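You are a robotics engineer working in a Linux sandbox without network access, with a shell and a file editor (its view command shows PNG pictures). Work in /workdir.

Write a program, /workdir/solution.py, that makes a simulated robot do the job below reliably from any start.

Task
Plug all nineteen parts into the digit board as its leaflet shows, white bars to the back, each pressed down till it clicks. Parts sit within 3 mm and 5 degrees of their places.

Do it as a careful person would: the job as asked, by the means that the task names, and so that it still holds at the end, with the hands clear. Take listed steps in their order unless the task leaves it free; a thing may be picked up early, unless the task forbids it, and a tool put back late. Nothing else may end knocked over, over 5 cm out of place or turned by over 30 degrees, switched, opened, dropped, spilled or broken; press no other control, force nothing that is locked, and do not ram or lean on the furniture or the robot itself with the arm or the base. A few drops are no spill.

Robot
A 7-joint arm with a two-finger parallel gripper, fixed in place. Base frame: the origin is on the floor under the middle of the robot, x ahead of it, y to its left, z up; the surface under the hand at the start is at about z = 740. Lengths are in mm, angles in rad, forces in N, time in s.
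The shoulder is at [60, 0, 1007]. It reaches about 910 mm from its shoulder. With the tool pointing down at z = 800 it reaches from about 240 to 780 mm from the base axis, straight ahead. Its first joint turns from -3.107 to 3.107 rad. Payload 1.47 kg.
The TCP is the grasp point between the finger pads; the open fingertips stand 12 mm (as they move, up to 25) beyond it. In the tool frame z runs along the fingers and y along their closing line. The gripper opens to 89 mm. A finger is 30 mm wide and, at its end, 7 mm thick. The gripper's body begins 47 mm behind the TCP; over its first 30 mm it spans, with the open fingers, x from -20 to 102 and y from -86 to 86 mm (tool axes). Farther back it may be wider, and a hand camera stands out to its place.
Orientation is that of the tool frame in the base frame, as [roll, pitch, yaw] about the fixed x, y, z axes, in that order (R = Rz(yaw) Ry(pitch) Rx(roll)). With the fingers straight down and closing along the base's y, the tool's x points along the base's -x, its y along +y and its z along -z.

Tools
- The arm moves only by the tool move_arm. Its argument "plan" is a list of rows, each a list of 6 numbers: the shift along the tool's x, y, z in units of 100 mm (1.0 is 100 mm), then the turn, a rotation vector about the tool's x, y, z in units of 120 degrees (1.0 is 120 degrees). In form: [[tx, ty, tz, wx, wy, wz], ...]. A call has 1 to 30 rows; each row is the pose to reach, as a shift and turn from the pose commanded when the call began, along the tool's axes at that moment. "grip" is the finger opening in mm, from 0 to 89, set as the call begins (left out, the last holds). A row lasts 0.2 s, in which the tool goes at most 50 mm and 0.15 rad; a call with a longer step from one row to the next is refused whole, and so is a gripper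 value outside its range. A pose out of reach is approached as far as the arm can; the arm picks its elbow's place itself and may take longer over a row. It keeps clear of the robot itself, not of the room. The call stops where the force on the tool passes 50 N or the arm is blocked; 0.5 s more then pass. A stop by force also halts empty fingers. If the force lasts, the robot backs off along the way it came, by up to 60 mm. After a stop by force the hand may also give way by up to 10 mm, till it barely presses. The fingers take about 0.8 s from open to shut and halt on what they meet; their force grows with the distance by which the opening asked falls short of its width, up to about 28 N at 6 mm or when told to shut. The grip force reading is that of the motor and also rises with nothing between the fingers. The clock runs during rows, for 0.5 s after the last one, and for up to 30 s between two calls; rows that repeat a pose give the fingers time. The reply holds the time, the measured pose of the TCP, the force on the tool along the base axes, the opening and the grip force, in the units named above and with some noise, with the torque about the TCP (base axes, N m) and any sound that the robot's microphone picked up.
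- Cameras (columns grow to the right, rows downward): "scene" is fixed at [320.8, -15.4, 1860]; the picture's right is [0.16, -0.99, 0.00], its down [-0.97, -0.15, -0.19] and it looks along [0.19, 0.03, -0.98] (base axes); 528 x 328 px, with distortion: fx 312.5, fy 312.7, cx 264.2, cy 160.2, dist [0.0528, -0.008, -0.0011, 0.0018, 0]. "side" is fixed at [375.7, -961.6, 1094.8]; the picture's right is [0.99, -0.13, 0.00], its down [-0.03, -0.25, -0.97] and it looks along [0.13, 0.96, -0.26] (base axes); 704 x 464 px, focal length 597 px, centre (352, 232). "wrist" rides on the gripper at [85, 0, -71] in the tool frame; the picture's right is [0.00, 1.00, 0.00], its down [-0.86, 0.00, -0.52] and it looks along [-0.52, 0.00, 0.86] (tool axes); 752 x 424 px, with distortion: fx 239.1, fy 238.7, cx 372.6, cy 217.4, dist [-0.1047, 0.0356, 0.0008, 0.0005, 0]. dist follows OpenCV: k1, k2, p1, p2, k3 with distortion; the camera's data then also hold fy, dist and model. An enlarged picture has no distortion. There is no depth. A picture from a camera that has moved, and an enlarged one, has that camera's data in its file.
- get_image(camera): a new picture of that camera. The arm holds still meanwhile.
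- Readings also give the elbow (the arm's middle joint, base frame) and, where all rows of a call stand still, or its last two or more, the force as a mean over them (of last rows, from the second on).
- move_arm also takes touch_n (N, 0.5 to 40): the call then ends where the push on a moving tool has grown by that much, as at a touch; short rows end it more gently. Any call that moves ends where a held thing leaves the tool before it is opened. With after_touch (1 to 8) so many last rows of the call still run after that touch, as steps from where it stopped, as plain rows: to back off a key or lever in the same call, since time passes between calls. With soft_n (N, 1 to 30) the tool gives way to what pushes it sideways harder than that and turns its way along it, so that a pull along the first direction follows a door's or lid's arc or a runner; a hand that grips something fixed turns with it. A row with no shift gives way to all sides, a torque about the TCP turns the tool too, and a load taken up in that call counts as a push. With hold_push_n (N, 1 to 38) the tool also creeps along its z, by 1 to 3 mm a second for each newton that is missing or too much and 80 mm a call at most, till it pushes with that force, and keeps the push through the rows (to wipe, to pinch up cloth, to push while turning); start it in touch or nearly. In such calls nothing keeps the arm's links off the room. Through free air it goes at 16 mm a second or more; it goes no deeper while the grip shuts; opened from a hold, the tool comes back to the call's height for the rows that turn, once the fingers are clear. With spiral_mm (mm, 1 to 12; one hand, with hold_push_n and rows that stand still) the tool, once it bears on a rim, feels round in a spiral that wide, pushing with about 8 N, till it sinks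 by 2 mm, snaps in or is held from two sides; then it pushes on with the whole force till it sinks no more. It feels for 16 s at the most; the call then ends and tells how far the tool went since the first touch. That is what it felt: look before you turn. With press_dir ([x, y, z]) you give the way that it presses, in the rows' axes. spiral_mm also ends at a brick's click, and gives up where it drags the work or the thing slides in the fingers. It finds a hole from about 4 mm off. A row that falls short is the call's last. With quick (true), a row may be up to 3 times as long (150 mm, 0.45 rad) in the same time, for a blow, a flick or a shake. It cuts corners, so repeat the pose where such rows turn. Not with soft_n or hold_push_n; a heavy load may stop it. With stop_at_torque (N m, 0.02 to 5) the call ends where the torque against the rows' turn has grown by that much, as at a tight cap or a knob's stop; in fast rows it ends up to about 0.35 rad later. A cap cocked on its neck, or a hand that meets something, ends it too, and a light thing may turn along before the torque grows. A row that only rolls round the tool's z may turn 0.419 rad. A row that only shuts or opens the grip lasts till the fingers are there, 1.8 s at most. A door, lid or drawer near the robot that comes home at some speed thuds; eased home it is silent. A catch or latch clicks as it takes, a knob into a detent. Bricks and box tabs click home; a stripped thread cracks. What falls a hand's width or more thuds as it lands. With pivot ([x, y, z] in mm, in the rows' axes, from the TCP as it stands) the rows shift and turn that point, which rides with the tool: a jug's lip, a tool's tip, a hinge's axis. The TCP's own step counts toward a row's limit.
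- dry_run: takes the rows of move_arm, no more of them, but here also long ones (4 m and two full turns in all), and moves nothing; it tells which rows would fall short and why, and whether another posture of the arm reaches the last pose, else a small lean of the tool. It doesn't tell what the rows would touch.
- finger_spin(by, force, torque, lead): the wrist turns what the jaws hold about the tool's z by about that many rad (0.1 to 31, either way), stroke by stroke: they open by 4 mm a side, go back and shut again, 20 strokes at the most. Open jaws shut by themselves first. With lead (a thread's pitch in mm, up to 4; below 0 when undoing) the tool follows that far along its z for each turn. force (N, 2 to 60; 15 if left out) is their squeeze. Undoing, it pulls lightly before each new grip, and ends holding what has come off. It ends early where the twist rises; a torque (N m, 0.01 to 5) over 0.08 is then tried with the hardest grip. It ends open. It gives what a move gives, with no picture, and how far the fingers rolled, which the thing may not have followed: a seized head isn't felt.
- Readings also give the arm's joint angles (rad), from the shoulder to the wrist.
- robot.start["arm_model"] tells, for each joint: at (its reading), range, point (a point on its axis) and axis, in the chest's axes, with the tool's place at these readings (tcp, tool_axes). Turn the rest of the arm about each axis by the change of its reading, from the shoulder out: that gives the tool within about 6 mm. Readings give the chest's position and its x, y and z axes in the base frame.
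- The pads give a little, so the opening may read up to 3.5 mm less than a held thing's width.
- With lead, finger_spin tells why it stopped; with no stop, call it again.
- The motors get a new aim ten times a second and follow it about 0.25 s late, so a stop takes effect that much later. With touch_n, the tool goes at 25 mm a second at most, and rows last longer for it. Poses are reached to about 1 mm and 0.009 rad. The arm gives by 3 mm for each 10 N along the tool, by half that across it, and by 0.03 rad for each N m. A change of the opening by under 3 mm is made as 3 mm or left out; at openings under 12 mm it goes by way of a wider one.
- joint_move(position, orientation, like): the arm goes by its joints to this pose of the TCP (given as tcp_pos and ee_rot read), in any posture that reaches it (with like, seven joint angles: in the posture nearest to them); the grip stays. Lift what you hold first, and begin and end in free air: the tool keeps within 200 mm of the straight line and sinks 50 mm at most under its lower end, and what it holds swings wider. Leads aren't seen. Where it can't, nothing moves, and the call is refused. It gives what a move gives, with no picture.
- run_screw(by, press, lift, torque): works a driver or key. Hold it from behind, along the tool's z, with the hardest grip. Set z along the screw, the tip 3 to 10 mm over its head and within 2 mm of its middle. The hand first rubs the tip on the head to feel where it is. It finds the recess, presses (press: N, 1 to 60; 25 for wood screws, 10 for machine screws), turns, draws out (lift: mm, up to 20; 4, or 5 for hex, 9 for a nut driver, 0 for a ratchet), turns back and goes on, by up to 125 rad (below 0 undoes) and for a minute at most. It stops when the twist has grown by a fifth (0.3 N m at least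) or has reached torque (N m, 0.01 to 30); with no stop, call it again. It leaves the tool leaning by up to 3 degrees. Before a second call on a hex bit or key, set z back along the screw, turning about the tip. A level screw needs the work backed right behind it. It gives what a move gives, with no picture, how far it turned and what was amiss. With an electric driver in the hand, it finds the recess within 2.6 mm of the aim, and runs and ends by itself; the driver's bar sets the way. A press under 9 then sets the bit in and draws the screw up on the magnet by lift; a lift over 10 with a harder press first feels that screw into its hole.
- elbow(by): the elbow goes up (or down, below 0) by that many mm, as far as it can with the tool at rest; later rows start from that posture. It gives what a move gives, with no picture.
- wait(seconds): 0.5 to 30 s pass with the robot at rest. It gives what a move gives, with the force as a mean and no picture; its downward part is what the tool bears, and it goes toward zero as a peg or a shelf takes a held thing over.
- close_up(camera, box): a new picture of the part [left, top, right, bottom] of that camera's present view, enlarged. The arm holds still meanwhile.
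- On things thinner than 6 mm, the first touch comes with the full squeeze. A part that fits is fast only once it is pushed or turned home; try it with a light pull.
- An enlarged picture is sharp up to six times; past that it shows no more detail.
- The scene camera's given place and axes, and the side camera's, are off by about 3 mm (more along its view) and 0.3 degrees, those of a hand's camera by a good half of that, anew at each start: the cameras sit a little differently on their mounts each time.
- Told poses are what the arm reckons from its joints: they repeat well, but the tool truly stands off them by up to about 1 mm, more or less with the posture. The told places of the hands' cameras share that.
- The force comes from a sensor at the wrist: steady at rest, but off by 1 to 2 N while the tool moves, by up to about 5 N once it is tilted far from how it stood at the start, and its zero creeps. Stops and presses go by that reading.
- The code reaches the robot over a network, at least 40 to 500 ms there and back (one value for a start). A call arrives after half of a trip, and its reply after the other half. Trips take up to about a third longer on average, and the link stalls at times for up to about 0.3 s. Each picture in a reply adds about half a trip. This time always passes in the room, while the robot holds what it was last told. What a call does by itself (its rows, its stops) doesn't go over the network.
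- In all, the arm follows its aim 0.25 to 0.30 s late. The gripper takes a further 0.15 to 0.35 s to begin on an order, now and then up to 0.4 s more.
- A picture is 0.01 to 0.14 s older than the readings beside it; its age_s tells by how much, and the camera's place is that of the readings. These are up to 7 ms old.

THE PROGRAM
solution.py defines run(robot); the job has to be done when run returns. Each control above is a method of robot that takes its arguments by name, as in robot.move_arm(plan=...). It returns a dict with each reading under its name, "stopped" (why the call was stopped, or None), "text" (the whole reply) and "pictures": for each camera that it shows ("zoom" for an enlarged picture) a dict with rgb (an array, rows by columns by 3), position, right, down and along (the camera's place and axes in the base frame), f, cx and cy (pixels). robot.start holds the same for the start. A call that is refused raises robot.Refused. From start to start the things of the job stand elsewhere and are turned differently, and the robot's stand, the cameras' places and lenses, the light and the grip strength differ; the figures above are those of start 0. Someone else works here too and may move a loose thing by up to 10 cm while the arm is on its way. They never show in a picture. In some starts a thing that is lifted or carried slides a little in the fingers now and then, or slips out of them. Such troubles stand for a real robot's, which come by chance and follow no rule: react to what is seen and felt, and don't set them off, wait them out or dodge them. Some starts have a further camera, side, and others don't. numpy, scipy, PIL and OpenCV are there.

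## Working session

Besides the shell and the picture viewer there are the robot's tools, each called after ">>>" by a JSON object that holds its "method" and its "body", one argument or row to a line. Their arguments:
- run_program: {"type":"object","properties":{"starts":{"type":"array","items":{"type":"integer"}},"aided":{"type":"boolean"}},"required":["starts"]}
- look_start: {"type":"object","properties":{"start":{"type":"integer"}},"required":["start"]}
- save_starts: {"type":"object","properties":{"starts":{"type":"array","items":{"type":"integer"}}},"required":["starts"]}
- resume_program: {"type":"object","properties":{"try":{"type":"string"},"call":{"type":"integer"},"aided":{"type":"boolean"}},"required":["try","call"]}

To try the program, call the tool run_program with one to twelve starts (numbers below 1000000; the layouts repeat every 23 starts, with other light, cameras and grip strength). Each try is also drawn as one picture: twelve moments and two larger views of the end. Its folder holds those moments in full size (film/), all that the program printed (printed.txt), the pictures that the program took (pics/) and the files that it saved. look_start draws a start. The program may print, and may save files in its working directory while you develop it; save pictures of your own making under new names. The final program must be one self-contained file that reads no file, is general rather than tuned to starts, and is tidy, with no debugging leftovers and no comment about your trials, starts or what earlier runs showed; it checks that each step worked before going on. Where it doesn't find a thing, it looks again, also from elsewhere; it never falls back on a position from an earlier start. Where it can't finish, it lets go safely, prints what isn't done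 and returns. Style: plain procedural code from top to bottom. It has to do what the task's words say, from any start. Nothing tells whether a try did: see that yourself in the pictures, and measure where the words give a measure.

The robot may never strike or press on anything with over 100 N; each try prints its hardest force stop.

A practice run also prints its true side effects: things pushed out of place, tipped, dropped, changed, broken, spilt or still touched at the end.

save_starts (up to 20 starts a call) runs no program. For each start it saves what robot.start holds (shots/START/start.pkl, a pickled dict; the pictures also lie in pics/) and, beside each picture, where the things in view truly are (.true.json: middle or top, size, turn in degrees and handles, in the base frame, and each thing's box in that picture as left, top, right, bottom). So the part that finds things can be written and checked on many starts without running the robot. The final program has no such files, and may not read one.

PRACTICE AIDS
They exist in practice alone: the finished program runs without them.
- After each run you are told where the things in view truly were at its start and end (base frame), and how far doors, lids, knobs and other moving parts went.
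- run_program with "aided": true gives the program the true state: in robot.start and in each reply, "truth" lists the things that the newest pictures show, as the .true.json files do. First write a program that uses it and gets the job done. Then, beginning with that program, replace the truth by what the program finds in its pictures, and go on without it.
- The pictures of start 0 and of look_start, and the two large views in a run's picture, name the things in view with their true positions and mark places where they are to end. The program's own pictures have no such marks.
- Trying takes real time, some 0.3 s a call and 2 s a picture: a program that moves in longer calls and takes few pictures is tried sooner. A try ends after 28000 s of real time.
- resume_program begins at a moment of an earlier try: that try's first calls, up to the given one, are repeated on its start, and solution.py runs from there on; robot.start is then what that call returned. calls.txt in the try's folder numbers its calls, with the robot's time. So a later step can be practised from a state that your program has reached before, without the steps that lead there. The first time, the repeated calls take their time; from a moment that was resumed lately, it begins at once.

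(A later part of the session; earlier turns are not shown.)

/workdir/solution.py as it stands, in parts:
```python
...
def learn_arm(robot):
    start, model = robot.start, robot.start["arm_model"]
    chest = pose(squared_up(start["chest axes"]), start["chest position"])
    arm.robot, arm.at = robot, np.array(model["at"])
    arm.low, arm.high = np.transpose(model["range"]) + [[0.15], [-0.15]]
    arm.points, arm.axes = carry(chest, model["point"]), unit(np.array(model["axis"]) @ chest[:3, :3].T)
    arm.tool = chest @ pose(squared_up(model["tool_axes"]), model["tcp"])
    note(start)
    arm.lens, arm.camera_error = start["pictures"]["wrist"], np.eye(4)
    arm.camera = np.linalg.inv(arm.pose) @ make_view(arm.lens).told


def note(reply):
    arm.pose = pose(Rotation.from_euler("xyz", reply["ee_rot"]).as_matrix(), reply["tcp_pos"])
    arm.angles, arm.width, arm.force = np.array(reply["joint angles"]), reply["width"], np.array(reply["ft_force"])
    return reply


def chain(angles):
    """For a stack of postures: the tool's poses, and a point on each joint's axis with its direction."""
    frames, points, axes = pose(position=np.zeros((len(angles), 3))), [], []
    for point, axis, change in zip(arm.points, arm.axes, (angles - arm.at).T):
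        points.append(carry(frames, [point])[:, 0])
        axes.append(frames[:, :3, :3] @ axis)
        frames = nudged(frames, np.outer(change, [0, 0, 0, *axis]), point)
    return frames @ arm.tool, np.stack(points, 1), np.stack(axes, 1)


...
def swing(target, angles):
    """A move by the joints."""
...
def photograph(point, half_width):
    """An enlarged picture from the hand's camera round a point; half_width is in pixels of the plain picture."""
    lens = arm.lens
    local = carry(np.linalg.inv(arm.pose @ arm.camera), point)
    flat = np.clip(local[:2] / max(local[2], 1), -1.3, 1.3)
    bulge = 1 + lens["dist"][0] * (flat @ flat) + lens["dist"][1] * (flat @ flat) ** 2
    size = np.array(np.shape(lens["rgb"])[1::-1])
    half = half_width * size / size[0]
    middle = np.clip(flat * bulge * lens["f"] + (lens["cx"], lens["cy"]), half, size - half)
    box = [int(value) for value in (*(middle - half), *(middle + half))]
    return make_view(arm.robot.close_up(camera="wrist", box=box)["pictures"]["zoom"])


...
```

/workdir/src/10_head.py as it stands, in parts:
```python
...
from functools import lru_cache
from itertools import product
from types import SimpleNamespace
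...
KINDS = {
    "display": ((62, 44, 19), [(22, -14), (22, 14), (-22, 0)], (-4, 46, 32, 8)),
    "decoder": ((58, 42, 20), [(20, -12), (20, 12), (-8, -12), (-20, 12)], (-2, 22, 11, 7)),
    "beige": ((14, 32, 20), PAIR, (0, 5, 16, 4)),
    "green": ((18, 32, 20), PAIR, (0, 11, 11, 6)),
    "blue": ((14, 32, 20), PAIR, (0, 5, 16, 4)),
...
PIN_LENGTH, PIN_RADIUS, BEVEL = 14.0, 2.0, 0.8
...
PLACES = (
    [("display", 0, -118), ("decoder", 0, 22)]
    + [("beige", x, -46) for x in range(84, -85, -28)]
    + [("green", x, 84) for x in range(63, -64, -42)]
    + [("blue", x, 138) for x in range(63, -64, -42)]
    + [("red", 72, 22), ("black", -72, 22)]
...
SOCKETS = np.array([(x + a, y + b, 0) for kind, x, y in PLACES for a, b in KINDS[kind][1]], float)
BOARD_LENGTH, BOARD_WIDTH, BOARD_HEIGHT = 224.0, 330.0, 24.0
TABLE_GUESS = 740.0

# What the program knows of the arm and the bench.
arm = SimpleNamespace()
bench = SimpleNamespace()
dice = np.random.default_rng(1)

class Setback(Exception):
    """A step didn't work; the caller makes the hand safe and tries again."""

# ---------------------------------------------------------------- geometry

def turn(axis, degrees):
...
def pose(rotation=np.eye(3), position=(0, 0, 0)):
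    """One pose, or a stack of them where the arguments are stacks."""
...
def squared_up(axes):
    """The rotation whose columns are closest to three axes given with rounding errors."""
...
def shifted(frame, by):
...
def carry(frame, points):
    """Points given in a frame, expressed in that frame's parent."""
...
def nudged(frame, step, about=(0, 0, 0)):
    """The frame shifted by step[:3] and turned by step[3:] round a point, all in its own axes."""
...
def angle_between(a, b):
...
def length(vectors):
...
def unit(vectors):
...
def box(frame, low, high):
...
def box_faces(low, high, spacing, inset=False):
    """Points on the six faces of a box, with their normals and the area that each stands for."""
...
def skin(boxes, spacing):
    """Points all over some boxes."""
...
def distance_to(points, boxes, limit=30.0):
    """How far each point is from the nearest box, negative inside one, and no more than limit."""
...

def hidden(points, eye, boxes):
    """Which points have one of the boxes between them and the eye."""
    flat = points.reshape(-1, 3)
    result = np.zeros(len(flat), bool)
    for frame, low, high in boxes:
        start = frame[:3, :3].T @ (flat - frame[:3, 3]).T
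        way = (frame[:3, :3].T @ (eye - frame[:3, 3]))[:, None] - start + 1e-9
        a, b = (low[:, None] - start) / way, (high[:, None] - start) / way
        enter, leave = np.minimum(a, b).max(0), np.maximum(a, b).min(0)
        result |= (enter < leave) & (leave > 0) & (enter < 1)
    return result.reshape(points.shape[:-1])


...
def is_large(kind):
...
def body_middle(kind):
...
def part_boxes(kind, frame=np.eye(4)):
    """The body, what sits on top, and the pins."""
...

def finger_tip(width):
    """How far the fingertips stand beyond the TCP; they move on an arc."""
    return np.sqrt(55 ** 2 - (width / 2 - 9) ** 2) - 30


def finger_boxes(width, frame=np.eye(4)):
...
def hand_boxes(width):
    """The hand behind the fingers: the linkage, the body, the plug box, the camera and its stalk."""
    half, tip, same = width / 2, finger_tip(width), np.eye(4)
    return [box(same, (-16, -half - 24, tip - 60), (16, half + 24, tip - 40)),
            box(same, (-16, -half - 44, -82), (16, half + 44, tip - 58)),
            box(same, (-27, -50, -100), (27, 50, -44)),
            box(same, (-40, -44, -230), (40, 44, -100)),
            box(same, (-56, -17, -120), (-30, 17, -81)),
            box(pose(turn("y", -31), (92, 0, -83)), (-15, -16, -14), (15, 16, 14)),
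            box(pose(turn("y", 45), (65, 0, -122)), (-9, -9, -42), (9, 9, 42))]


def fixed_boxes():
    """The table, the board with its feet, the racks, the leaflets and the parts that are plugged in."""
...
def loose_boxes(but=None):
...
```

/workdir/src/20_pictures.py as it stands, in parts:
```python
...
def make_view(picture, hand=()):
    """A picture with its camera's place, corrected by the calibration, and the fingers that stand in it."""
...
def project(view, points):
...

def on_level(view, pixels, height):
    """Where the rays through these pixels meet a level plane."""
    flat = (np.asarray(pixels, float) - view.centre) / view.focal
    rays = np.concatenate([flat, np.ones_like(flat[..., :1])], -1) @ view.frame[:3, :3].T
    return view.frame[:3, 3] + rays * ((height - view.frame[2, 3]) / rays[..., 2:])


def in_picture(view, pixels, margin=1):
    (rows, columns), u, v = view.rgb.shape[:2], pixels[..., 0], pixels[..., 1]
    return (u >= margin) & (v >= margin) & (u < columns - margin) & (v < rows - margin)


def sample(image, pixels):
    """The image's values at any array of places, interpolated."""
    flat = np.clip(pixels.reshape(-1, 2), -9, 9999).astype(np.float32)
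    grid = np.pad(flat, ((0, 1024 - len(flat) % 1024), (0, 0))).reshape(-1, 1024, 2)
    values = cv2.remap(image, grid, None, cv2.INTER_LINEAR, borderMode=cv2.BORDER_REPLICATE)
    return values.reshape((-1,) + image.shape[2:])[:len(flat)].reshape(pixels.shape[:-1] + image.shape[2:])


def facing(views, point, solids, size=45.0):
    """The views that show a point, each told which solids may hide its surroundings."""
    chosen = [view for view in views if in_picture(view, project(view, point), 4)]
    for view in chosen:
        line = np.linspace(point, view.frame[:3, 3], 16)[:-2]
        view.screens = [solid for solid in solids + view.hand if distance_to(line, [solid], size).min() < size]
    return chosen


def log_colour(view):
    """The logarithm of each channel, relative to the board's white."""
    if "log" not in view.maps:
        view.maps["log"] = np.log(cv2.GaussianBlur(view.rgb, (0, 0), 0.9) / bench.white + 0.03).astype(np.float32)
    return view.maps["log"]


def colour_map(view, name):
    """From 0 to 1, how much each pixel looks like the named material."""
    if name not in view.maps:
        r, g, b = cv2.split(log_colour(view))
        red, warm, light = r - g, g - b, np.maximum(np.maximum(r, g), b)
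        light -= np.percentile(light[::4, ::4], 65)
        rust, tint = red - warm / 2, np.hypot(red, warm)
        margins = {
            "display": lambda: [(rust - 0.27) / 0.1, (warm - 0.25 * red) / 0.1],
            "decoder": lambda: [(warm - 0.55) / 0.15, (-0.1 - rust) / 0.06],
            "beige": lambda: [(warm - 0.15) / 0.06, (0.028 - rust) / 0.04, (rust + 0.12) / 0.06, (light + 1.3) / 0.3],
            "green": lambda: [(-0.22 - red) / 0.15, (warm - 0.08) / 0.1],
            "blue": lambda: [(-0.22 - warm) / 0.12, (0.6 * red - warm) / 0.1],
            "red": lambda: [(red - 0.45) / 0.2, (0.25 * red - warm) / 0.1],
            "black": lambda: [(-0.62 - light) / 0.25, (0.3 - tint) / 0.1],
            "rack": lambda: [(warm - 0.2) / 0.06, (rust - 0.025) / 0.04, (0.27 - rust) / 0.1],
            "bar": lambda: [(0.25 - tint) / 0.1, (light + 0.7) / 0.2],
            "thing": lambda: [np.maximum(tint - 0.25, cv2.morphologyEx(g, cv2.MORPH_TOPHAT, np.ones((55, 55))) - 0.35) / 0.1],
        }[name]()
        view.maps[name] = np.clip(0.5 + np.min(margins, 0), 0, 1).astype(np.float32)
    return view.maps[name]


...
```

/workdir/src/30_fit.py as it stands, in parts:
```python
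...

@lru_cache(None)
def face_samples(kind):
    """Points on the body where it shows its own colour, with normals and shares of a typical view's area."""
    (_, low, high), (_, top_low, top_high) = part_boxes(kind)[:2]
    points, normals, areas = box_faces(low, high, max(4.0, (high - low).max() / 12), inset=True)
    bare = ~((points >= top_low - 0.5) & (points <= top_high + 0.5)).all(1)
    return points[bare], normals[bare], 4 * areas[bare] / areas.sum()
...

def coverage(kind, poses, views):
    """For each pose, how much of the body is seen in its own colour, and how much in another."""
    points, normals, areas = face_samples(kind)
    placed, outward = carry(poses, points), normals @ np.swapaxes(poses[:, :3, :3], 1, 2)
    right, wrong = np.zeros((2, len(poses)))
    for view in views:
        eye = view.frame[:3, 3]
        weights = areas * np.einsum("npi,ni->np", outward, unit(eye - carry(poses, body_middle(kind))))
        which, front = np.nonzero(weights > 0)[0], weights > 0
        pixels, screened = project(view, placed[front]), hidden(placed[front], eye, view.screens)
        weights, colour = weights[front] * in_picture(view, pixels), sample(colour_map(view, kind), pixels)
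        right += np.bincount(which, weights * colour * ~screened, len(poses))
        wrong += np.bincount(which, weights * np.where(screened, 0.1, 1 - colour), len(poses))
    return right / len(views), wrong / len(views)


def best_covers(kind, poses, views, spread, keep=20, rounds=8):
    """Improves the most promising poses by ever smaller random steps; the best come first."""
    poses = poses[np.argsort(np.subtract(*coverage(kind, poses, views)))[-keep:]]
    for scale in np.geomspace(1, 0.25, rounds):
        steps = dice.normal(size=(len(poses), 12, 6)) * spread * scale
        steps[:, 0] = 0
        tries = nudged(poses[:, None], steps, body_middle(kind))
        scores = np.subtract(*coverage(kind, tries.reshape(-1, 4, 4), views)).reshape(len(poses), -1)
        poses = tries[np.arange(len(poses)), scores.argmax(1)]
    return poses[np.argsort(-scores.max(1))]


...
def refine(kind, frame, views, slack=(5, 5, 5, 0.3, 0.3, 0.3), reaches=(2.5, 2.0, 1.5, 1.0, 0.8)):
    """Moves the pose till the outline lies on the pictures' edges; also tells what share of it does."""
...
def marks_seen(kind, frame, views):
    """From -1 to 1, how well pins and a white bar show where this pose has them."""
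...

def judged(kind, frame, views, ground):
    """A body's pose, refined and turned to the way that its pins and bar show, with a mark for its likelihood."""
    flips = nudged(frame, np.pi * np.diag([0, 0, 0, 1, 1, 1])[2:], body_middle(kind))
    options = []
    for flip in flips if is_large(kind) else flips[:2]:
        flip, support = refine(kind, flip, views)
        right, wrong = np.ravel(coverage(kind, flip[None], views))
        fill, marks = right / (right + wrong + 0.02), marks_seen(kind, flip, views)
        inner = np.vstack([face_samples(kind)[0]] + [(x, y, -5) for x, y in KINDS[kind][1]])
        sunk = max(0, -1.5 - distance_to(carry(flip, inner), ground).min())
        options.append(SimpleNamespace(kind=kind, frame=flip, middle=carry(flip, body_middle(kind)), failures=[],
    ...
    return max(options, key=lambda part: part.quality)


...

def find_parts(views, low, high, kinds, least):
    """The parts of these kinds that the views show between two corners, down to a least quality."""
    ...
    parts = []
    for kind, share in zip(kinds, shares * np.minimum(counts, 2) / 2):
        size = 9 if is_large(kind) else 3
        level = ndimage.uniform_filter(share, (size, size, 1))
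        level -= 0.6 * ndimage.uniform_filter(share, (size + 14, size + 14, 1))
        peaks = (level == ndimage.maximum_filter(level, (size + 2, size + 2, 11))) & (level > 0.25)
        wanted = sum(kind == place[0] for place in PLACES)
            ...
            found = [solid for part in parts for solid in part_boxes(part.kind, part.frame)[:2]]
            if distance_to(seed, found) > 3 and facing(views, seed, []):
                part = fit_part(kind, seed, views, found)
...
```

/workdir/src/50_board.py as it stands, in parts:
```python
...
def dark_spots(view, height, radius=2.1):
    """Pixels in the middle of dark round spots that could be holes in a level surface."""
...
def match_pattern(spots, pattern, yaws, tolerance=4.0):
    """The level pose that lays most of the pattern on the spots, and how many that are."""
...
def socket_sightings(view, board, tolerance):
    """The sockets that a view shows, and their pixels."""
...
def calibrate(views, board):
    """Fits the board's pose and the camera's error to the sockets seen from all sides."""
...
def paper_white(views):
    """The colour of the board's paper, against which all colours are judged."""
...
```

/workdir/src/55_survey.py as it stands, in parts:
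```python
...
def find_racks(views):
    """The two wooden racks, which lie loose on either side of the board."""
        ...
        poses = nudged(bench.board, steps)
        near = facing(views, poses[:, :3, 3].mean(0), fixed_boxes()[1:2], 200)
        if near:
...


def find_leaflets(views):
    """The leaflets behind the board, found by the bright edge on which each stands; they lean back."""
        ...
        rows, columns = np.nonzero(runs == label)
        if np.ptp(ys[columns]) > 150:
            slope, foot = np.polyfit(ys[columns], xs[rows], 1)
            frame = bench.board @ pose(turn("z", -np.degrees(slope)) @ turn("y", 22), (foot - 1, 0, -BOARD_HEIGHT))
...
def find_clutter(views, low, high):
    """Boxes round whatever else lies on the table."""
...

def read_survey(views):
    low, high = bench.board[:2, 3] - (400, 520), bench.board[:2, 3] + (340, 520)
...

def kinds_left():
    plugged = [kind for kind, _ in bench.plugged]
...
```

View /workdir/pics/a.png

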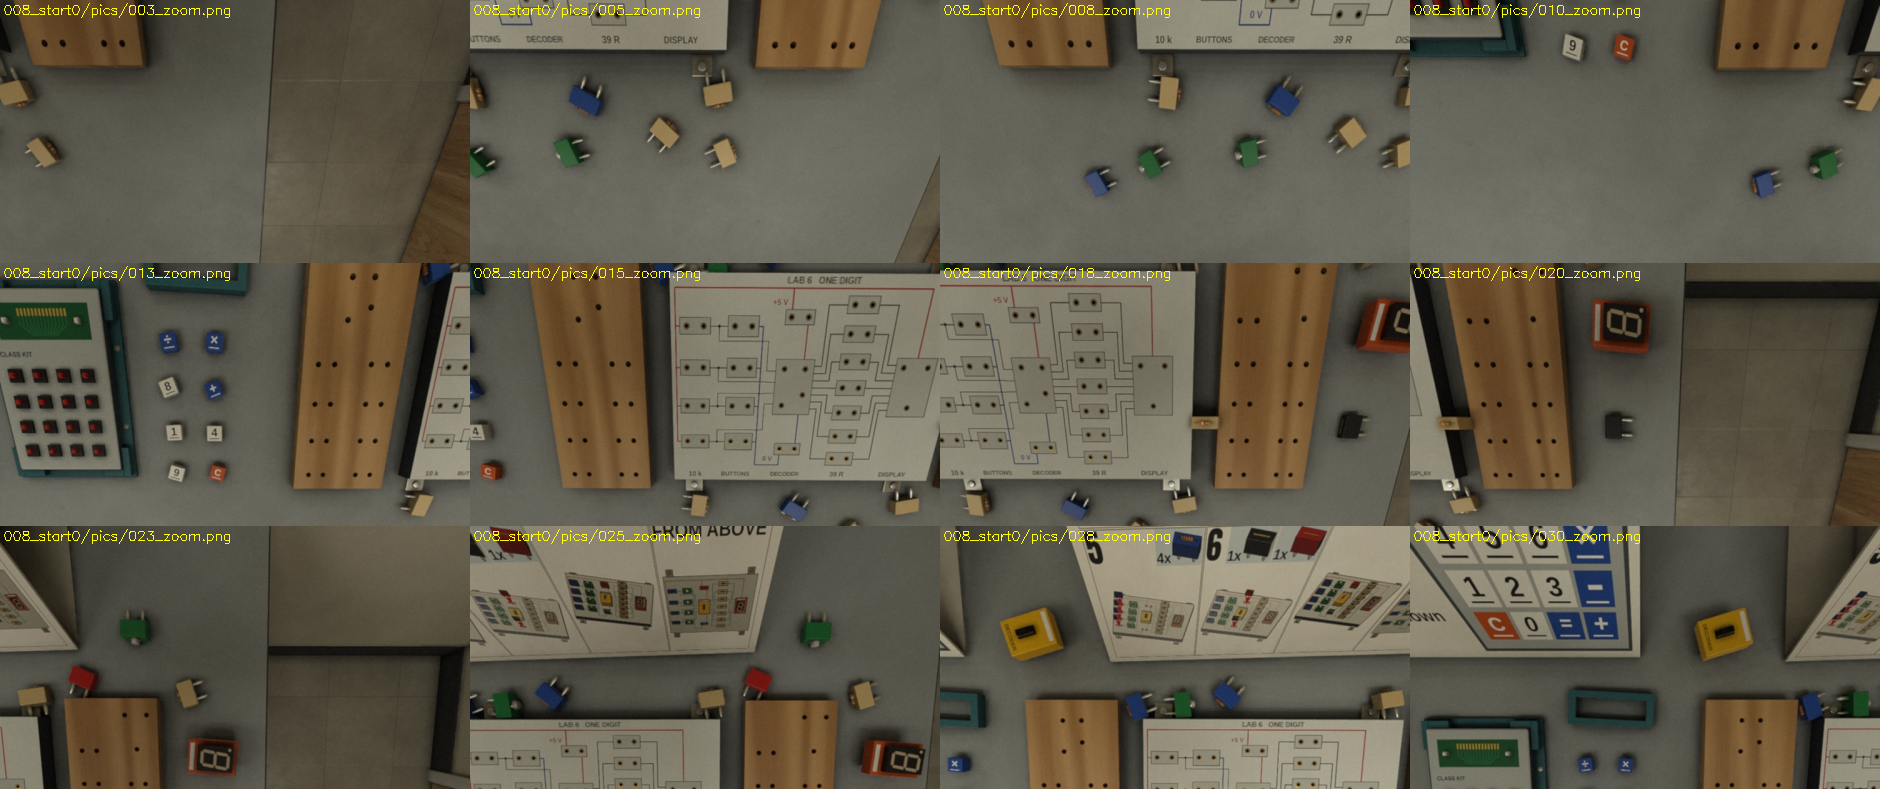

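```bash
cd /workdir && python3 - <<'E'
import re
def sub(path,a,b,new):
    s=open(path).read(); i=s.index(a); j=s.index(b,i) if b else len(s); open(path,'w').write(s[:i]+new+s[j:])
def rep(path,a,b):
    s=open(path).read(); assert a in s,a; open(path,'w').write(s.replace(a,b))
open('/workdir/dev/ed.py','w').write('''def sub(path,a,b,new):
    path='/workdir/src/'+path; s=open(path).read(); i=s.index(a); j=s.index(b,i+1) if b else len(s); open(path,'w').write(s[:i]+new+s[j:])
def rep(path,a,b):
    path='/workdir/src/'+path; s=open(path).read(); assert a in s,a; open(path,'w').write(s.replace(a,b))
''')
exec(open('/workdir/dev/ed.py').read())
sub('10_head.py','def hidden(','# ------------------------------------','''def first_hit(eye, rays, boxes):
    """After how many times its own length each ray from the eye meets a box."""
    result = np.full(rays.shape[:-1], 1e4).ravel()
    for frame, low, high in boxes:
        start = frame[:3, :3].T @ (eye - frame[:3, 3])
        rate = 1 / (frame[:3, :3].T @ rays.reshape(-1, 3).T + 1e-9)
        a, b = (low - start)[:, None] * rate, (high - start)[:, None] * rate
        enter, leave = np.minimum(a, b).max(0), np.maximum(a, b).min(0)
        result = np.where((enter < leave) & (leave > 0), np.minimum(result, enter), result)
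    return result.reshape(rays.shape[:-1])


def hidden(points, eye, boxes):
    return first_hit(eye, points - eye, boxes) < 1


''')
sub('20_pictures.py','def on_level','def in_picture','''def rays_through(view, pixels):
    flat = (np.asarray(pixels, float) - view.centre) / view.focal
    return np.concatenate([flat, np.ones_like(flat[..., :1])], -1) @ view.frame[:3, :3].T


def on_level(view, pixels, height):
    """Where the rays through these pixels meet a level plane."""
    rays = rays_through(view, pixels)
    return view.frame[:3, 3] + rays * ((height - view.frame[2, 3]) / rays[..., 2:])


def pixel_grid(view, stride):
    return np.stack(np.meshgrid(*(np.arange(0, size, stride) for size in view.rgb.shape[1::-1])), -1)


''')
sub('20_pictures.py','def sample','def log_colour','''def sample(image, pixels):
    """The image's values at any array of places, interpolated."""
    count = pixels.size // 2
    grid = np.zeros((count // 256 + 1, 256, 2), np.float32)
    grid.reshape(-1, 2)[:count] = np.clip(pixels.reshape(-1, 2), -9, 9999)
    values = cv2.remap(image, grid, None, cv2.INTER_LINEAR, borderMode=cv2.BORDER_REPLICATE)
    return values.reshape((-1,) + image.shape[2:])[:count].reshape(pixels.shape[:-1] + image.shape[2:])


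def facing(views, point, solids, size=50.0, most=3):
    """The nearest views that show a point, each with the solids that may hide its surroundings and their depth."""
    chosen = [view for view in views if in_picture(view, project(view, point), 8)]
    chosen = sorted(chosen, key=lambda view: length(view.frame[:3, 3] - point))[:most]
    for view in chosen:
        eye, grid = view.frame[:3, 3], pixel_grid(view, 2)
        line = np.linspace(point, eye, 16)[:-2]
        view.screens = [solid for solid in solids + view.hand if distance_to(line, [solid], size).min() < size]
        near = length(grid - project(view, point)) < size * view.focal / length(eye - point)
        view.depth = np.full(near.shape, 1e4, np.float32)
        view.depth[near] = first_hit(eye, rays_through(view, grid[near]), view.screens)
    return chosen


''')
sub('20_pictures.py','def colour_map','        rust, tint','''def table_light(view):
    """How bright the table is in this picture, or would be; paper is about twice as bright."""
    grid = pixel_grid(view, 12)
    paper = first_hit(view.frame[:3, 3], rays_through(view, grid), fixed_boxes()[1:2] + bench.leaflets) < 1e4
    return np.percentile(sample(log_colour(view), grid)[..., 1] - 0.55 * paper, 60)


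def colour_map(view, name):
    """From 0 to 1, how much each pixel looks like the named material."""
    if name not in view.maps:
        r, g, b = cv2.split(log_colour(view))
        red, warm, light = r - g, g - b, np.maximum(np.maximum(r, g), b) - table_light(view)
''')
rep('20_pictures.py','''"thing": lambda: [np.maximum(tint - 0.25, cv2.morphologyEx(g, cv2.MORPH_TOPHAT, np.ones((55, 55))) - 0.35) / 0.1],''','''"thing": lambda: [np.maximum(tint - 0.25, np.minimum(light - 0.25, g - ndimage.grey_opening(g, 55) - 0.3)) / 0.1],''')
sub('30_fit.py','def coverage','def best_covers','''def coverage(kind, poses, views):
    """For each pose, how much of the body is seen in its own colour, and how much in another."""
    points, normals, areas = face_samples(kind)
    points, facets = np.vstack([points.T, np.ones(len(points))]).astype(np.float32), (normals.T * areas).astype(np.float32)
    right, wrong = np.zeros((2, len(poses)))
    for view in views:
        local = (np.linalg.inv(view.frame) @ poses)[:, :3]
        sight = np.einsum("nij,ni->nj", local[:, :, :3], -unit(local @ np.append(body_middle(kind), 1)))
        weights = np.maximum(sight.astype(np.float32) @ facets, 0)
        lens = np.array([[view.focal, 0, view.centre[0]], [0, view.focal, view.centre[1]], [0, 0, 1]])
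        u, v, depth = (np.swapaxes(lens @ local, 0, 1).astype(np.float32).reshape(-1, 4) @ points).reshape(3, len(poses), -1)
        u, v = u / depth, v / depth
        seen = depth < cv2.remap(view.depth, u / 2, v / 2, cv2.INTER_NEAREST)
        colour = cv2.remap(colour_map(view, kind), u, v, cv2.INTER_LINEAR) * seen
        right += (weights * colour).sum(1)
        wrong += (weights * (np.float32(0.9) * seen + np.float32(0.1) - colour)).sum(1)
    return right / len(views), wrong / len(views)


''')
sub('30_fit.py','def judged','def find_parts','''def judged(kind, frame, views, ground, others):
    """A body's pose, turned the way that its pins and bar show and refined, with a mark for its likelihood."""
    frame, support = refine(kind, frame, views)
    twists = np.pi * (np.eye(4, 3, -1) if is_large(kind) else np.outer(np.arange(4) / 2, (0, 1, 0)))
    flips = nudged(frame, np.hstack([0 * twists, twists]), body_middle(kind))
    options = []
    for flip in flips if is_large(kind) or kind == "green" else flips[::2]:
        if is_large(kind) or kind == "green":
            flip, support = refine(kind, flip, views, reaches=(1.5, 1.0, 0.8))
        right, wrong = np.ravel(coverage(kind, flip[None], views))
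        fill, marks = right / (right + wrong + 0.02), marks_seen(kind, flip, views)
        surface = carry(flip, part_skin(kind))
        sunk, afloat = -distance_to(surface, ground).min(), distance_to(surface, ground + others).min()
        quality = fill + support + 0.4 * marks - 0.08 * max(sunk - 2, afloat - 2, 0)
        options.append(SimpleNamespace(kind=kind, frame=flip, middle=carry(flip, body_middle(kind)), quality=quality, failures=[], dbg=(right, fill, support, marks, sunk)))
    return max(options, key=lambda part: part.quality)


def fit_part(kind, seed, views, others):
    """The likeliest pose of a part near a point, however it lies."""
    ground = fixed_boxes()
    views = facing(views, seed, ground + others)
    spread = np.repeat([4.0 if is_large(kind) else 2.0, 0.12], 3)
    resting = np.eye(3) if is_large(kind) else turn("y", 90)
    level = turn("z", np.arange(0, 360, 10)) @ resting
    level = best_covers(kind, pose(level, seed - level @ body_middle(kind)), views, spread * (1, 1, 1, 0.4, 0.4, 0.4), keep=4)
    anyhow = Rotation.random(500, random_state=dice).as_matrix()
    anyhow = best_covers(kind, pose(anyhow, seed - anyhow @ body_middle(kind)), views, spread, keep=30)
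    distinct = [level[0]]
    for frame in best_covers(kind, anyhow, views, spread / 2, keep=15):
        if len(distinct) < 4 and all(abs(frame[:3, :3].T @ other[:3, :3]).trace() < 2.95 for other in distinct):
            distinct.append(frame)
    return max((judged(kind, frame, views, ground, others) for frame in distinct), key=lambda part: part.quality)


''')
rep('30_fit.py','size = 9 if is_large(kind) else 3','size = 13 if is_large(kind) else 3')
rep('30_fit.py','(level > 0.25)','(level > (0.12 if is_large(kind) else 0.25))')
rep('30_fit.py','distance_to(seed, found) > 3 and facing(views, seed, [])','distance_to(seed, found) > 3 and any(in_picture(view, project(view, seed), 8) for view in views)')
rep('10_head.py','def finger_tip','''@lru_cache(None)
def part_skin(kind):
    return skin(part_boxes(kind), 7.0)


def finger_tip''')
rep('55_survey.py','''        if np.ptp(ys[columns]) > 150:
''','''        spot = carry(bench.board, (xs[rows].mean() + 10, ys[columns].mean(), -BOARD_HEIGHT))
        if np.ptp(ys[columns]) > 150 and distance_to(spot, leaflets) > 5:
''')
rep('55_survey.py','fixed_boxes()[1:2], 200)','fixed_boxes()[1:2], 200, 4)')
E
export OMP_NUM_THREADS=1 OPENBLAS_NUM_THREADS=1; (python3 dev/b3.py 0 4 7 > /tmp/o1 &  python3 dev/b3.py 11 14 22 > /tmp/o2; wait); cat /tmp/o1 /tmp/o2 | awk '/time/{print;next} $0~/black|display|decoder/ || $NF>8 || $0!~/\] 2\.[0-9]* \[/'
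```

```text
0 time 26.2 [145.11 140.   121.84] [589.91   9.06 764.57] 2 2 6
   display [ 652. -378.  762.] 2.11 [0.48 0.77 0.98 0.96 2.26] [ 0.01 -0.01  1.  ] 2
   decoder [803. 307. 764.] 2.16 [0.96 0.83 0.96 0.94 1.43] [ 0.02 -0.01  1.  ] 4
   beige [ 549. -169.  771.] 1.49 [ 0.5   0.8   0.92 -0.51  2.31] [ 0.03  0.85 -0.53] 10
   green [ 812. -279.  750.] 1.72 [0.93 0.96 0.88 0.33 5.15] [-0.95  0.25 -0.21] 4
   green [720. 124. 750.] 1.6 [0.88 0.9  0.9  0.79 8.51] [ 0.88 -0.25  0.4 ] 6
   green [ 800. -292.  780.] 1.03 [  0.44   0.57   0.55  -0.22 -18.99] [ 0.29  0.86 -0.42] 38
   blue [331. 240. 747.] 2.19 [1.07 0.93 0.9  0.9  0.61] [-1.   -0.01  0.03] 99
   red [ 753. -208.  747.] 2.24 [1.09 0.97 0.93 0.89 2.26] [0.98 0.17 0.02] 99
   red [ 748. -225.  774.] 1.12 [ 0.46  0.54  0.55  0.09 -1.81] [ 0.17 -0.99  0.02] 99
   red [ 745. -234.  787.] 1.18 [  0.41   0.49   0.5    0.47 -14.62] [ 0.17 -0.98 -0.06] 99
   black [ 545. -364.  745.] 2.01 [1.03 0.93 0.92 0.87 4.35] [-0.99  0.14  0.06] 99
   black [ 568. -170.  756.] 1.33 [ 0.77  0.73  0.69 -0.2   2.13] [ 0.91 -0.42 -0.01] 99
   black [612. 196. 777.] 1.56 [ 0.73  0.74  0.65  0.55 -2.64] [ 0.2  -0.35 -0.92] 99
   black [503. 196. 779.] 1.03 [ 0.52  0.61  0.51  0.01 -3.31] [-0.17  0.48 -0.86] 99
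4 time 29.4 [150.04 140.   124.  ] [589.61 209.21 763.8 ] 2 1 9
   display [ 568. -154.  762.] 2.11 [0.51 0.78 0.96 0.94 1.21] [ 0.01 -0.03  1.  ] 3
   decoder [308. 468. 756.] 1.2 [ 0.91  0.78  0.76 -0.73  2.63] [-0.23 -0.   -0.97] 5
   beige [530. 391. 750.] 1.58 [0.54 0.78 0.89 0.47 5.54] [-0.19  0.26 -0.95] 11
   beige [344. -51. 752.] 1.6 [0.85 0.91 0.84 0.49 6.4 ] [ 0.58  0.8  -0.14] 7
   beige [759.   4. 747.] 1.81 [1.04 0.94 0.93 0.91 7.29] [-1.    0.01  0.02] 4
   beige [531. 390. 767.] 1.8 [0.55 0.87 0.93 0.   0.03] [ 0.13 -0.06  0.99] 6
   beige [818. -29. 753.] 1.33 [0.42 0.86 0.83 0.71 9.92] [-0.47  0.65  0.6 ] 6
   beige [805. -39. 785.] 1.14 [ 0.42  0.63  0.57 -0.15 -1.97] [-0.44  0.78  0.43] 41
   green [517. 572. 751.] 1.93 [0.71 0.92 0.88 0.53 3.  ] [-0.95  0.25 -0.17] 5
   green [357.  56. 754.] 1.87 [0.86 0.93 0.88 0.54 3.93] [-0.82  0.51  0.26] 6
   blue [642. 676. 754.] 1.55 [ 0.52  0.84  0.85 -0.36  0.37] [-0.82  0.57  0.01] 99
   blue [641. 627. 748.] 1.02 [ 0.62  0.84  0.83 -0.36  8.27] [ 0.77 -0.63  0.13] 99
   blue [385. 413. 757.] 1.88 [ 0.83  0.84  0.9   0.36 -0.1 ] [0.79 0.58 0.2 ] 11
   blue [457. 375. 748.] 2.28 [1.   0.95 0.95 0.93 0.92] [-0.99 -0.1   0.01] 64
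   red [ 651. -172.  746.] 2.28 [1.08 0.96 0.95 0.91 1.64] [-0.99  0.11  0.  ] 99
   black [550. 388. 755.] 1.51 [0.6  0.81 0.66 0.1  0.95] [ 0.63 -0.78  0.05] 99
   black [ 572. -120.  757.] 1.59 [ 0.71  0.8   0.67  0.31 -0.  ] [ 0.58  0.39 -0.72] 99
   black [706. 198. 747.] 1.22 [0.37 0.71 0.54 0.84 6.59] [ 0.24  0.1  -0.97] 99
   black [707. 230. 786.] 1.36 [ 0.44  0.67  0.51  0.78 -3.65] [-0.04 -0.6  -0.8 ] 99
   black [615. -77. 772.] 1.32 [0.38 0.55 0.72 0.15 1.86] [ 0.16 -0.14 -0.98] 99
   black [707. 133. 779.] 1.42 [ 0.42  0.67  0.64  0.56 -3.48] [-0.04 -0.05 -1.  ] 99
7 time 43.6 [148.97 140.   125.43] [589.46 -89.37 765.34] 2 2 6
   decoder [623. 266. 765.] 2.15 [0.76 0.8  0.97 0.96 0.67] [ 0.   -0.01  1.  ] 5
   beige [ 644. -502.  763.] 1.64 [ 0.79  0.82  0.8   0.1  -2.16] [-0.68  0.49  0.54] 17
   beige [ 702. -460.  761.] 2.17 [ 0.82  0.93  0.92  0.78 -1.13] [ 0.7  -0.68  0.23] 14
   beige [317.  24. 751.] 1.59 [0.92 0.88 0.93 0.32 6.26] [-0.83 -0.54  0.12] 6
   blue [442.   1. 748.] 2.24 [1.07 0.93 0.94 0.92 0.73] [-1.   -0.01  0.01] 99
   blue [796. 376. 802.] 1.35 [ 0.69  0.78  0.58 -0.02  1.73] [0.3  0.33 0.89] 99
   blue [800. 350. 795.] 1.08 [0.66 0.82 0.86 0.   9.54] [ 0.09 -0.99  0.11] 99
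   red [ 430. -105.  747.] 2.25 [1.07 0.93 0.95 0.91 1.66] [-1.    0.06 -0.01] 99
   black [ 574. -266.  761.] 1.51 [0.96 0.82 0.59 0.47 2.99] [-0.99  0.16 -0.04] 99
   black [ 706. -125.  748.] 1.19 [ 0.45  0.83  0.8   0.86 11.84] [ 0.11 -0.69 -0.72] 99
   black [651. 248. 748.] 1.37 [0.8  0.79 0.59 0.   1.29] [-1.    0.06  0.08] 99
   black [654.  79. 756.] 1.33 [0.35 0.71 0.65 0.69 5.79] [0.24 0.97 0.03] 99
   black [602.  80. 762.] 1.12 [0.39 0.6  0.59 0.51 5.39] [ 0.21 -0.79  0.57] 99
   black [ 707. -159.  788.] 1.39 [ 0.36  0.59  0.63  0.85 -4.14] [-0.05 -0.84 -0.54] 99
   black [707. -46. 788.] 1.18 [ 0.39  0.59  0.5   0.77 -4.68] [ 0.04 -0.54 -0.84] 99
11 time 19.4 [158.7  140.   118.71] [592.6   10.82 764.77] 2 2 7
   display [ 845. -324.  763.] 2.1 [0.58 0.76 0.96 0.94 1.84] [ 0.03 -0.04  1.  ] 4
   decoder [300. 208. 763.] 2.1 [0.9  0.83 0.89 0.94 1.86] [0.   0.02 1.  ] 4
   blue [643. 204. 749.] 2.28 [1.05 0.96 0.95 0.93 0.98] [ 0.99 -0.04 -0.12] 99
   red [ 581. -375.  749.] 2.1 [ 1.    0.87  0.92  0.86 -2.3 ] [ 1.   -0.   -0.01] 99
   black [ 389. -219.  745.] 2.07 [1.   0.86 0.9  0.91 2.76] [-1.   -0.07 -0.03] 99
   black [645. 183. 755.] 1.4 [ 0.53  0.68  0.71  0.03 -0.2 ] [-0.12 -0.11 -0.99] 99
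   black [577. 181. 754.] 1.28 [0.55 0.76 0.59 0.16 3.67] [ 0.01 -0.16 -0.99] 99
   black [710.  91. 773.] 1.48 [0.36 0.58 0.58 0.81 0.43] [ 0.02 -1.    0.05] 99
14 time 33.8 [148.72 140.   121.03] [587.33 -88.69 763.73] 2 2 6
   display [374. -81. 763.] 2.08 [0.49 0.74 0.96 0.94 0.5 ] [ 0.   -0.03  1.  ] 5
   beige [ 274. -341.  751.] 1.31 [ 0.96  0.86  0.85 -0.64  3.78] [ 0.19  0.05 -0.98] 8
   blue [733. -78. 748.] 2.08 [0.98 0.93 0.91 0.86 3.35] [-0.93 -0.13  0.33] 99
   blue [796. 358. 797.] 1.42 [ 0.81  0.83  0.67 -0.03  2.93] [-0.33 -0.17  0.93] 99
   red [ 595. -486.  750.] 1.47 [1.05 0.98 0.88 0.3  8.25] [ 0.56 -0.78 -0.27] 99
   red [ 588. -477.  783.] 1.75 [  0.9    0.94   0.88   0.36 -26.52] [ 0.7   0.69 -0.19] 99
   black [707. -81. 748.] 1.49 [0.67 0.83 0.69 0.71 5.99] [ 0.2   0.2  -0.96] 99
   black [ 805. -354.  745.] 2.22 [1.1  0.96 0.92 0.86 2.06] [ 0.99  0.11 -0.01] 99
   black [ 705. -196.  749.] 1.8 [0.57 0.8  0.8  0.5  1.99] [-0.1   0.   -0.99] 99
   black [704. -15. 749.] 1.62 [0.5  0.84 0.76 0.79 5.69] [-0.17  0.25 -0.95] 99
   black [705. -35. 792.] 1.3 [ 0.38  0.68  0.6   0.51 -4.36] [0.04 0.26 0.97] 99
   black [ 704. -156.  788.] 1.16 [ 0.3   0.57  0.52  0.62 -4.19] [-0.04 -0.8   0.59] 99
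22 time 33.8 [149.87 140.   125.97] [589.57 -86.88 764.1 ] 2 2 6
   display [ 863. -348.  762.] 1.89 [0.39 0.63 0.95 0.88 2.52] [-0.01  0.01  1.  ] 3
   decoder [318. 188. 763.] 2.05 [0.92 0.8  0.88 0.94 1.39] [-0.01 -0.02  1.  ] 4
   beige [730. -66. 750.] 2.09 [0.98 0.93 0.9  0.77 2.6 ] [ 0.92 -0.12  0.36] 9
   beige [ 725. -258.  753.] 2.11 [ 0.99  0.93  0.85  0.84 -0.06] [ 0.98 -0.19  0.02] 9
   beige [ 290. -188.  747.] 1.97 [0.91 0.78 0.91 0.7  0.85] [ 1.    0.01 -0.02] 3
   beige [ 518. -474.  780.] 1.29 [  0.85   0.92   0.88   0.1  -21.55] [-0.68 -0.7  -0.2 ] 37
   green [ 745. -445.  760.] 1.7 [ 0.83  0.9   0.83 -0.1  -1.1 ] [-0.43 -0.9   0.03] 13
   blue [450.  63. 749.] 2.22 [ 1.04  0.93  0.93  0.9  -0.39] [-0.98  0.   -0.19] 99
   red [ 391. -429.  747.] 2.18 [ 0.71  0.92  0.91  0.88 -0.25] [ 1.   -0.   -0.04] 99
   red [ 393. -418.  769.] 1.26 [ 0.37  0.65  0.47  0.35 -4.04] [ 0.29 -0.69  0.66] 99
   black [407. -60. 745.] 1.66 [1.   0.88 0.83 0.14 3.33] [0.99 0.1  0.1 ] 99
   black [707. -47. 748.] 1.22 [0.48 0.76 0.56 0.8  7.22] [-0.18 -0.26 -0.95] 99
   black [707.  17. 749.] 1.66 [0.47 0.73 0.7  0.81 3.12] [ 0.19  0.01 -0.98] 99
   black [706.  -7. 750.] 1.69 [0.43 0.77 0.72 0.78 3.49] [-0.14  0.11 -0.98] 99
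   black [729. 173. 746.] 1.43 [0.39 0.83 0.78 0.82 8.34] [-0.13  0.2  -0.97] 99
```

```bash
cd /workdir && python3 - <<'E'
exec(open('/workdir/dev/ed.py').read())
rep('10_head.py','box(same, (-40, -44, -230), (40, 44, -100))','box(same, (-40, -44, -280), (40, 44, -100))')
rep('10_head.py','TABLE_GUESS = 740.0\n','''TABLE_GUESS = 740.0

# Heights over the table for the hand's lowest point: where swings begin and end, and on the way.
SWING_HEIGHT, PASSING_HEIGHT = 72.0, 58.0
UP, DOWN = np.array([0.0, 0.0, 1.0]), np.diag([1.0, -1.0, -1.0])
''')
rep('20_pictures.py','def facing(views, point, solids, size=50.0, most=3):','def facing(views, point, solids, claimed=(), size=50.0, most=3):')
rep('20_pictures.py','''    """The nearest views that show a point, each with the solids that may hide its surroundings and their depth."""
''','''    """The nearest views that show a point, each with the solids that may hide its surroundings and their depth.

    What the claimed boxes explain in a picture counts as hidden too.
    """
''')
rep('20_pictures.py','''        view.screens = [solid for solid in solids + view.hand if distance_to(line, [solid], size).min() < size]
''','''        view.screens = boxes_near(line, [*solids, *claimed, *view.hand], size)
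''')
rep('20_pictures.py','''        view.depth[near] = first_hit(eye, rays_through(view, grid[near]), view.screens)
''','''        rays = rays_through(view, grid[near])
        free = first_hit(eye, rays, boxes_near(point, claimed, 2 * size)) == 1e4
        view.depth[near] = first_hit(eye, rays, view.screens) * free
''')
rep('10_head.py','def first_hit','''def boxes_near(points, boxes, reach):
    return [solid for solid in boxes if distance_to(points, [solid], reach).min() < reach]


def first_hit''')
rep('55_survey.py','fixed_boxes()[1:2], 200, 4)','fixed_boxes()[1:2], size=200, most=4)')
rep('30_fit.py','''    ground = fixed_boxes()
    views = facing(views, seed, ground + others)
''','''    ground = boxes_near(seed, fixed_boxes(), 70)
    views = facing(views, seed, fixed_boxes(), others)
''')
rep('30_fit.py','def judged(kind, frame, views, ground, others):','def judged(kind, frame, views, ground, others, tilt_slack):')
rep('30_fit.py','''    frame, support = refine(kind, frame, views)
''','''    slack = (4, 4, 4, *(tilt_slack + 0.3 * (abs(frame[2, :3]) > 0.9)))
    frame, support = refine(kind, frame, views, slack)
''')
rep('30_fit.py','refine(kind, flip, views, reaches=(1.5, 1.0, 0.8))','refine(kind, flip, views, (2, 2, 2, 0.04, 0.04, 0.04), (1.5, 1.0, 0.8))')
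sub('30_fit.py','    level = turn("z", np.arange','def find_parts','''    level = turn("z", np.arange(0, 360, 10)) @ resting
    level = pose(level, seed - level @ body_middle(kind))
    level = best_covers(kind, level, views, spread * (1, 1, 1, *abs(resting[2])), keep=4)
    anyhow = Rotation.random(500, random_state=dice).as_matrix()
    anyhow = best_covers(kind, pose(anyhow, seed - anyhow @ body_middle(kind)), views, spread, keep=30)
    distinct = []
    for frame in best_covers(kind, anyhow, views, spread / 2, keep=15):
        if len(distinct) < 3 and all(abs(frame[:3, :3].T @ other[:3, :3]).trace() < 2.95 for other in distinct):
            distinct.append(frame)
    options = [judged(kind, level[0], views, ground, others, 0.02)]
    options += [judged(kind, frame, views, ground, others, 0.3) for frame in distinct]
    return max(options, key=lambda part: part.quality + 0.03 * (part is options[0]))


''')
E
cat > src/40_arm.py <<'E'


# ---------------------------------------------------------------- the arm

def learn_arm(robot):
    start, model = robot.start, robot.start["arm_model"]
    chest = pose(squared_up(start["chest axes"]), start["chest position"])
    arm.robot, arm.at, arm.held, arm.asked = robot, np.array(model["at"]), None, start["width"]
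    arm.low, arm.high = np.transpose(model["range"]) + [[0.15], [-0.15]]
    arm.points, arm.axes = carry(chest, model["point"]), unit(np.array(model["axis"]) @ chest[:3, :3].T)
    arm.tool = chest @ pose(squared_up(model["tool_axes"]), model["tcp"])
    note(start)
    arm.aim, arm.lens, arm.camera_error = arm.pose, start["pictures"]["wrist"], np.eye(4)
    arm.camera = np.linalg.inv(arm.pose) @ make_view(arm.lens).told


def note(reply):
    arm.pose = pose(Rotation.from_euler("xyz", reply["ee_rot"]).as_matrix(), reply["tcp_pos"])
    arm.angles, arm.width = np.array(reply["joint angles"]), reply["width"]


def command(control, target, **arguments):
    """Runs one move, keeps track of the commanded pose, and notices a part that has left the fingers."""
    try:
        reply = control(**arguments)
    except arm.robot.Refused as refusal:
        raise Setback(f"a move was refused: {refusal}") from None
    note(reply)
    arm.aim = arm.pose if reply["stopped"] else target
    if arm.held and (abs(arm.width - arm.held.width) > 2.5 or "left the tool" in (reply["stopped"] or "")):
        arm.held, bench.stale = None, True
        raise Setback("the part slipped")
    return reply


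def chain(angles):
    """For a stack of postures: the tool's poses, and a point on each joint's axis with its direction."""
    frames, points, axes = pose(position=np.zeros((len(angles), 3))), [], []
    for point, axis, change in zip(arm.points, arm.axes, (angles - arm.at).T):
        points.append(carry(frames, point))
        axes.append(frames[:, :3, :3] @ axis)
        frames = nudged(frames, np.outer(change, [0, 0, 0, *axis]), point)
    return frames @ arm.tool, np.stack(points, 1), np.stack(axes, 1)


def solve_angles(targets, angles):
    """Postures near the given ones that reach the targets with the elbow up, and their strain (infinite if none)."""
    angles, freedom = np.array(angles, float), np.array([1, 1, 0.03, 1, 1, 1, 1])
    reached, active = np.zeros(len(angles), bool), np.arange(len(angles))
    for _ in range(25):
        frames, points, axes = chain(angles[active])
        twist = Rotation.from_matrix(targets[active, :3, :3] @ np.swapaxes(frames[:, :3, :3], 1, 2)).as_rotvec()
        errors = np.hstack([(targets[active, :3, 3] - frames[:, :3, 3]) / 300, twist])
        rates = np.concatenate([np.cross(axes, frames[:, None, :3, 3] - points) / 300, axes], 2)
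        weighted = rates * freedom[:, None]
        steps = weighted @ np.linalg.solve(np.swapaxes(rates, 1, 2) @ weighted + 2e-4 * np.eye(6), errors[..., None])
        steps = steps[..., 0] * 0.5 / np.maximum(abs(steps).max(1), 0.5)
        angles[active] = np.clip(angles[active] + steps, arm.low, arm.high)
        reached[active] = abs(errors).max(1) < 1e-3
        active = active[~reached[active]]
        if not len(active):
            break
    wrists = chain(angles)[1][:, 5]
    stretch, room = length(wrists - arm.points[1]), np.minimum(angles - arm.low, arm.high - angles)
    strain = (0.2 * abs(angles[:, 4]) + 2 * abs(angles[:, 2]) + np.maximum(stretch - 600, 0) / 30
              + 3 * np.maximum(0.25 - room, 0).sum(1))
    possible = reached & (stretch > 200) & (stretch < 642) & (wrists[:, 2] > bench.table + 95)
    return angles, np.where(possible, strain, np.inf)


def postures(targets):
    """The most comfortable posture for each target, and its strain."""
    seeds = np.array([[0, 0, 0, 1.2, roll, bend, 0] for roll, bend in ((0, 1.2), (0, -0.8), (1.5, 1.0), (-1.5, 1.0))])
    goals, angles = np.repeat(targets, len(seeds), 0), np.tile(seeds, (len(targets), 1))
    wrists = carry(goals, (0, 0, -250)) - arm.points[1]
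    angles[:, 0] = np.arctan2(wrists[:, 1], wrists[:, 0])
    left = np.swapaxes(chain(angles)[0], 1, 2)[:, :3, :3] @ goals[:, :3, :3]
    angles[:, 6] = np.arctan2(left[:, 1, 0] - left[:, 0, 1], left[:, 0, 0] + left[:, 1, 1])
    angles, strain = solve_angles(goals, np.clip(angles, arm.low, arm.high))
    best = np.arange(len(targets)) * len(seeds) + strain.reshape(len(targets), -1).argmin(1)
    return angles[best], strain[best]


@lru_cache(None)
def hand_skin(width, spacing):
    return skin(hand_boxes(width), spacing)


@lru_cache(None)
def finger_skin(width, spacing):
    return skin(finger_boxes(width), spacing)


def moving_points():
    """Points all over the hand and what it holds, in the tool's frame."""
    width = round(arm.width)
    held = [carry(arm.held.frame, part_skin(arm.held.kind))] if arm.held else []
    return np.vstack([hand_skin(width, 30), finger_skin(width, 30)] + held)


def raised(tools, points):
    """The poses straight above at which these points of the tool are high enough for a swing."""
    lift = np.maximum(bench.table + SWING_HEIGHT - carry(tools, points)[..., 2].min(-1), 0)
    return shifted(tools, lift[..., None] * UP)


def reaching(tools, points):
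    """Postures above some poses from which the arm can glide down to them, and the strain of that."""
    angles, strain = postures(raised(tools, points))
    return angles, np.maximum(strain, solve_angles(tools, angles)[1])


def glide(target, pace=40.0, **options):
    """A straight move of the tool, pace mm to a row; tells whether it was stopped."""
    way = np.linalg.inv(arm.aim) @ target
    shift, twist = way[:3, 3], Rotation.from_matrix(way[:3, :3]).as_rotvec()
    count = int(min(30, 1 + max(length(shift) / pace, length(twist) / 0.1)))
    rows = np.outer(np.arange(1, count + 1) / count, np.r_[shift / 100, np.degrees(twist) / 120])
    stopped = command(arm.robot.move_arm, target, plan=rows.tolist(), **options)["stopped"]
    if "touch_n" not in options and (stopped or length(arm.pose[:3, 3] - target[:3, 3]) > 8):
        raise Setback("the hand didn't get where it was sent")
    return bool(stopped)


def set_grip(width):
    if abs(width - arm.asked) > 1:
        arm.asked = float(np.clip(width, 0, 89))
        command(arm.robot.move_arm, arm.aim, plan=[[0.0] * 6], grip=arm.asked)


def rise(pace=40.0):
    target = raised(arm.aim, moving_points())
    if target[2, 3] > arm.aim[2, 3] + 1:
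        glide(target, pace)


def routes(goal):
    """Lists of postures, the shortest first, by which the joints reach a goal with the hand clear of everything."""
    count, points = 400, moving_points()
    spread = np.linspace(0, 1, count)[:, None] * (0.3, 0.5, 0, 0.7, 0.7, 0.7, 0.5)
    vias = np.clip((arm.angles + goal) / 2 + dice.normal(size=(count, 7)) * spread, arm.low, arm.high)
    shares = np.linspace(0, 1, 10)[:, None]
    paths = np.stack([arm.angles + shares * (vias - arm.angles)[:, None], vias[:, None] + shares * (goal - vias)[:, None]], 1)
    tools = chain(paths.reshape(-1, 7))[0].reshape(count, 2, -1, 4, 4)
    places = tools[..., :3, 3]
    costs = length(np.diff(places, axis=2)).sum((1, 2)) + 3 * places[..., 2].max((1, 2)) + 100 * length(vias - vias[0])
    costs[0] -= 400

    def permitted(legs):
        straight = legs[..., :1, :] + np.linspace(0, 1, legs.shape[-2])[:, None] * (legs[..., -1:, :] - legs[..., :1, :])
        sag = np.minimum(legs[..., 0, 2], legs[..., -1, 2]) - legs[..., 2].min(-1)
        return (sag < 40) & (length(legs - straight).max(-1) < 170)

    for index in np.argsort(costs):
        if permitted(places[index]).all() and length(places[index, ..., :2] - arm.points[0, :2]).min() > 170:
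            swept = carry(tools[index].reshape(-1, 4, 4), points)
            room = np.minimum(swept[..., 2].min(1) - bench.table - PASSING_HEIGHT, distance_to(swept, bench.leaflets).min(1) - 20)
            if room.min() > min(0, room[0] - 2, room[-1] - 2):
                if index == 0 and permitted(places[0].reshape(-1, 3)):
                    yield [goal]
                yield [vias[index], goal]


def travel(target, angles=None):
    """Goes up, swings over by the joints, and glides down to the target."""
    rise()
    if angles is None:
        angles, strain = (result[0] for result in reaching(target[None], moving_points()))
        if not np.isfinite(strain):
            raise Setback("a pose is out of reach")
    above = raised(target, moving_points())
    angles = solve_angles(above[None], angles[None])[0][0]
    refused = 0
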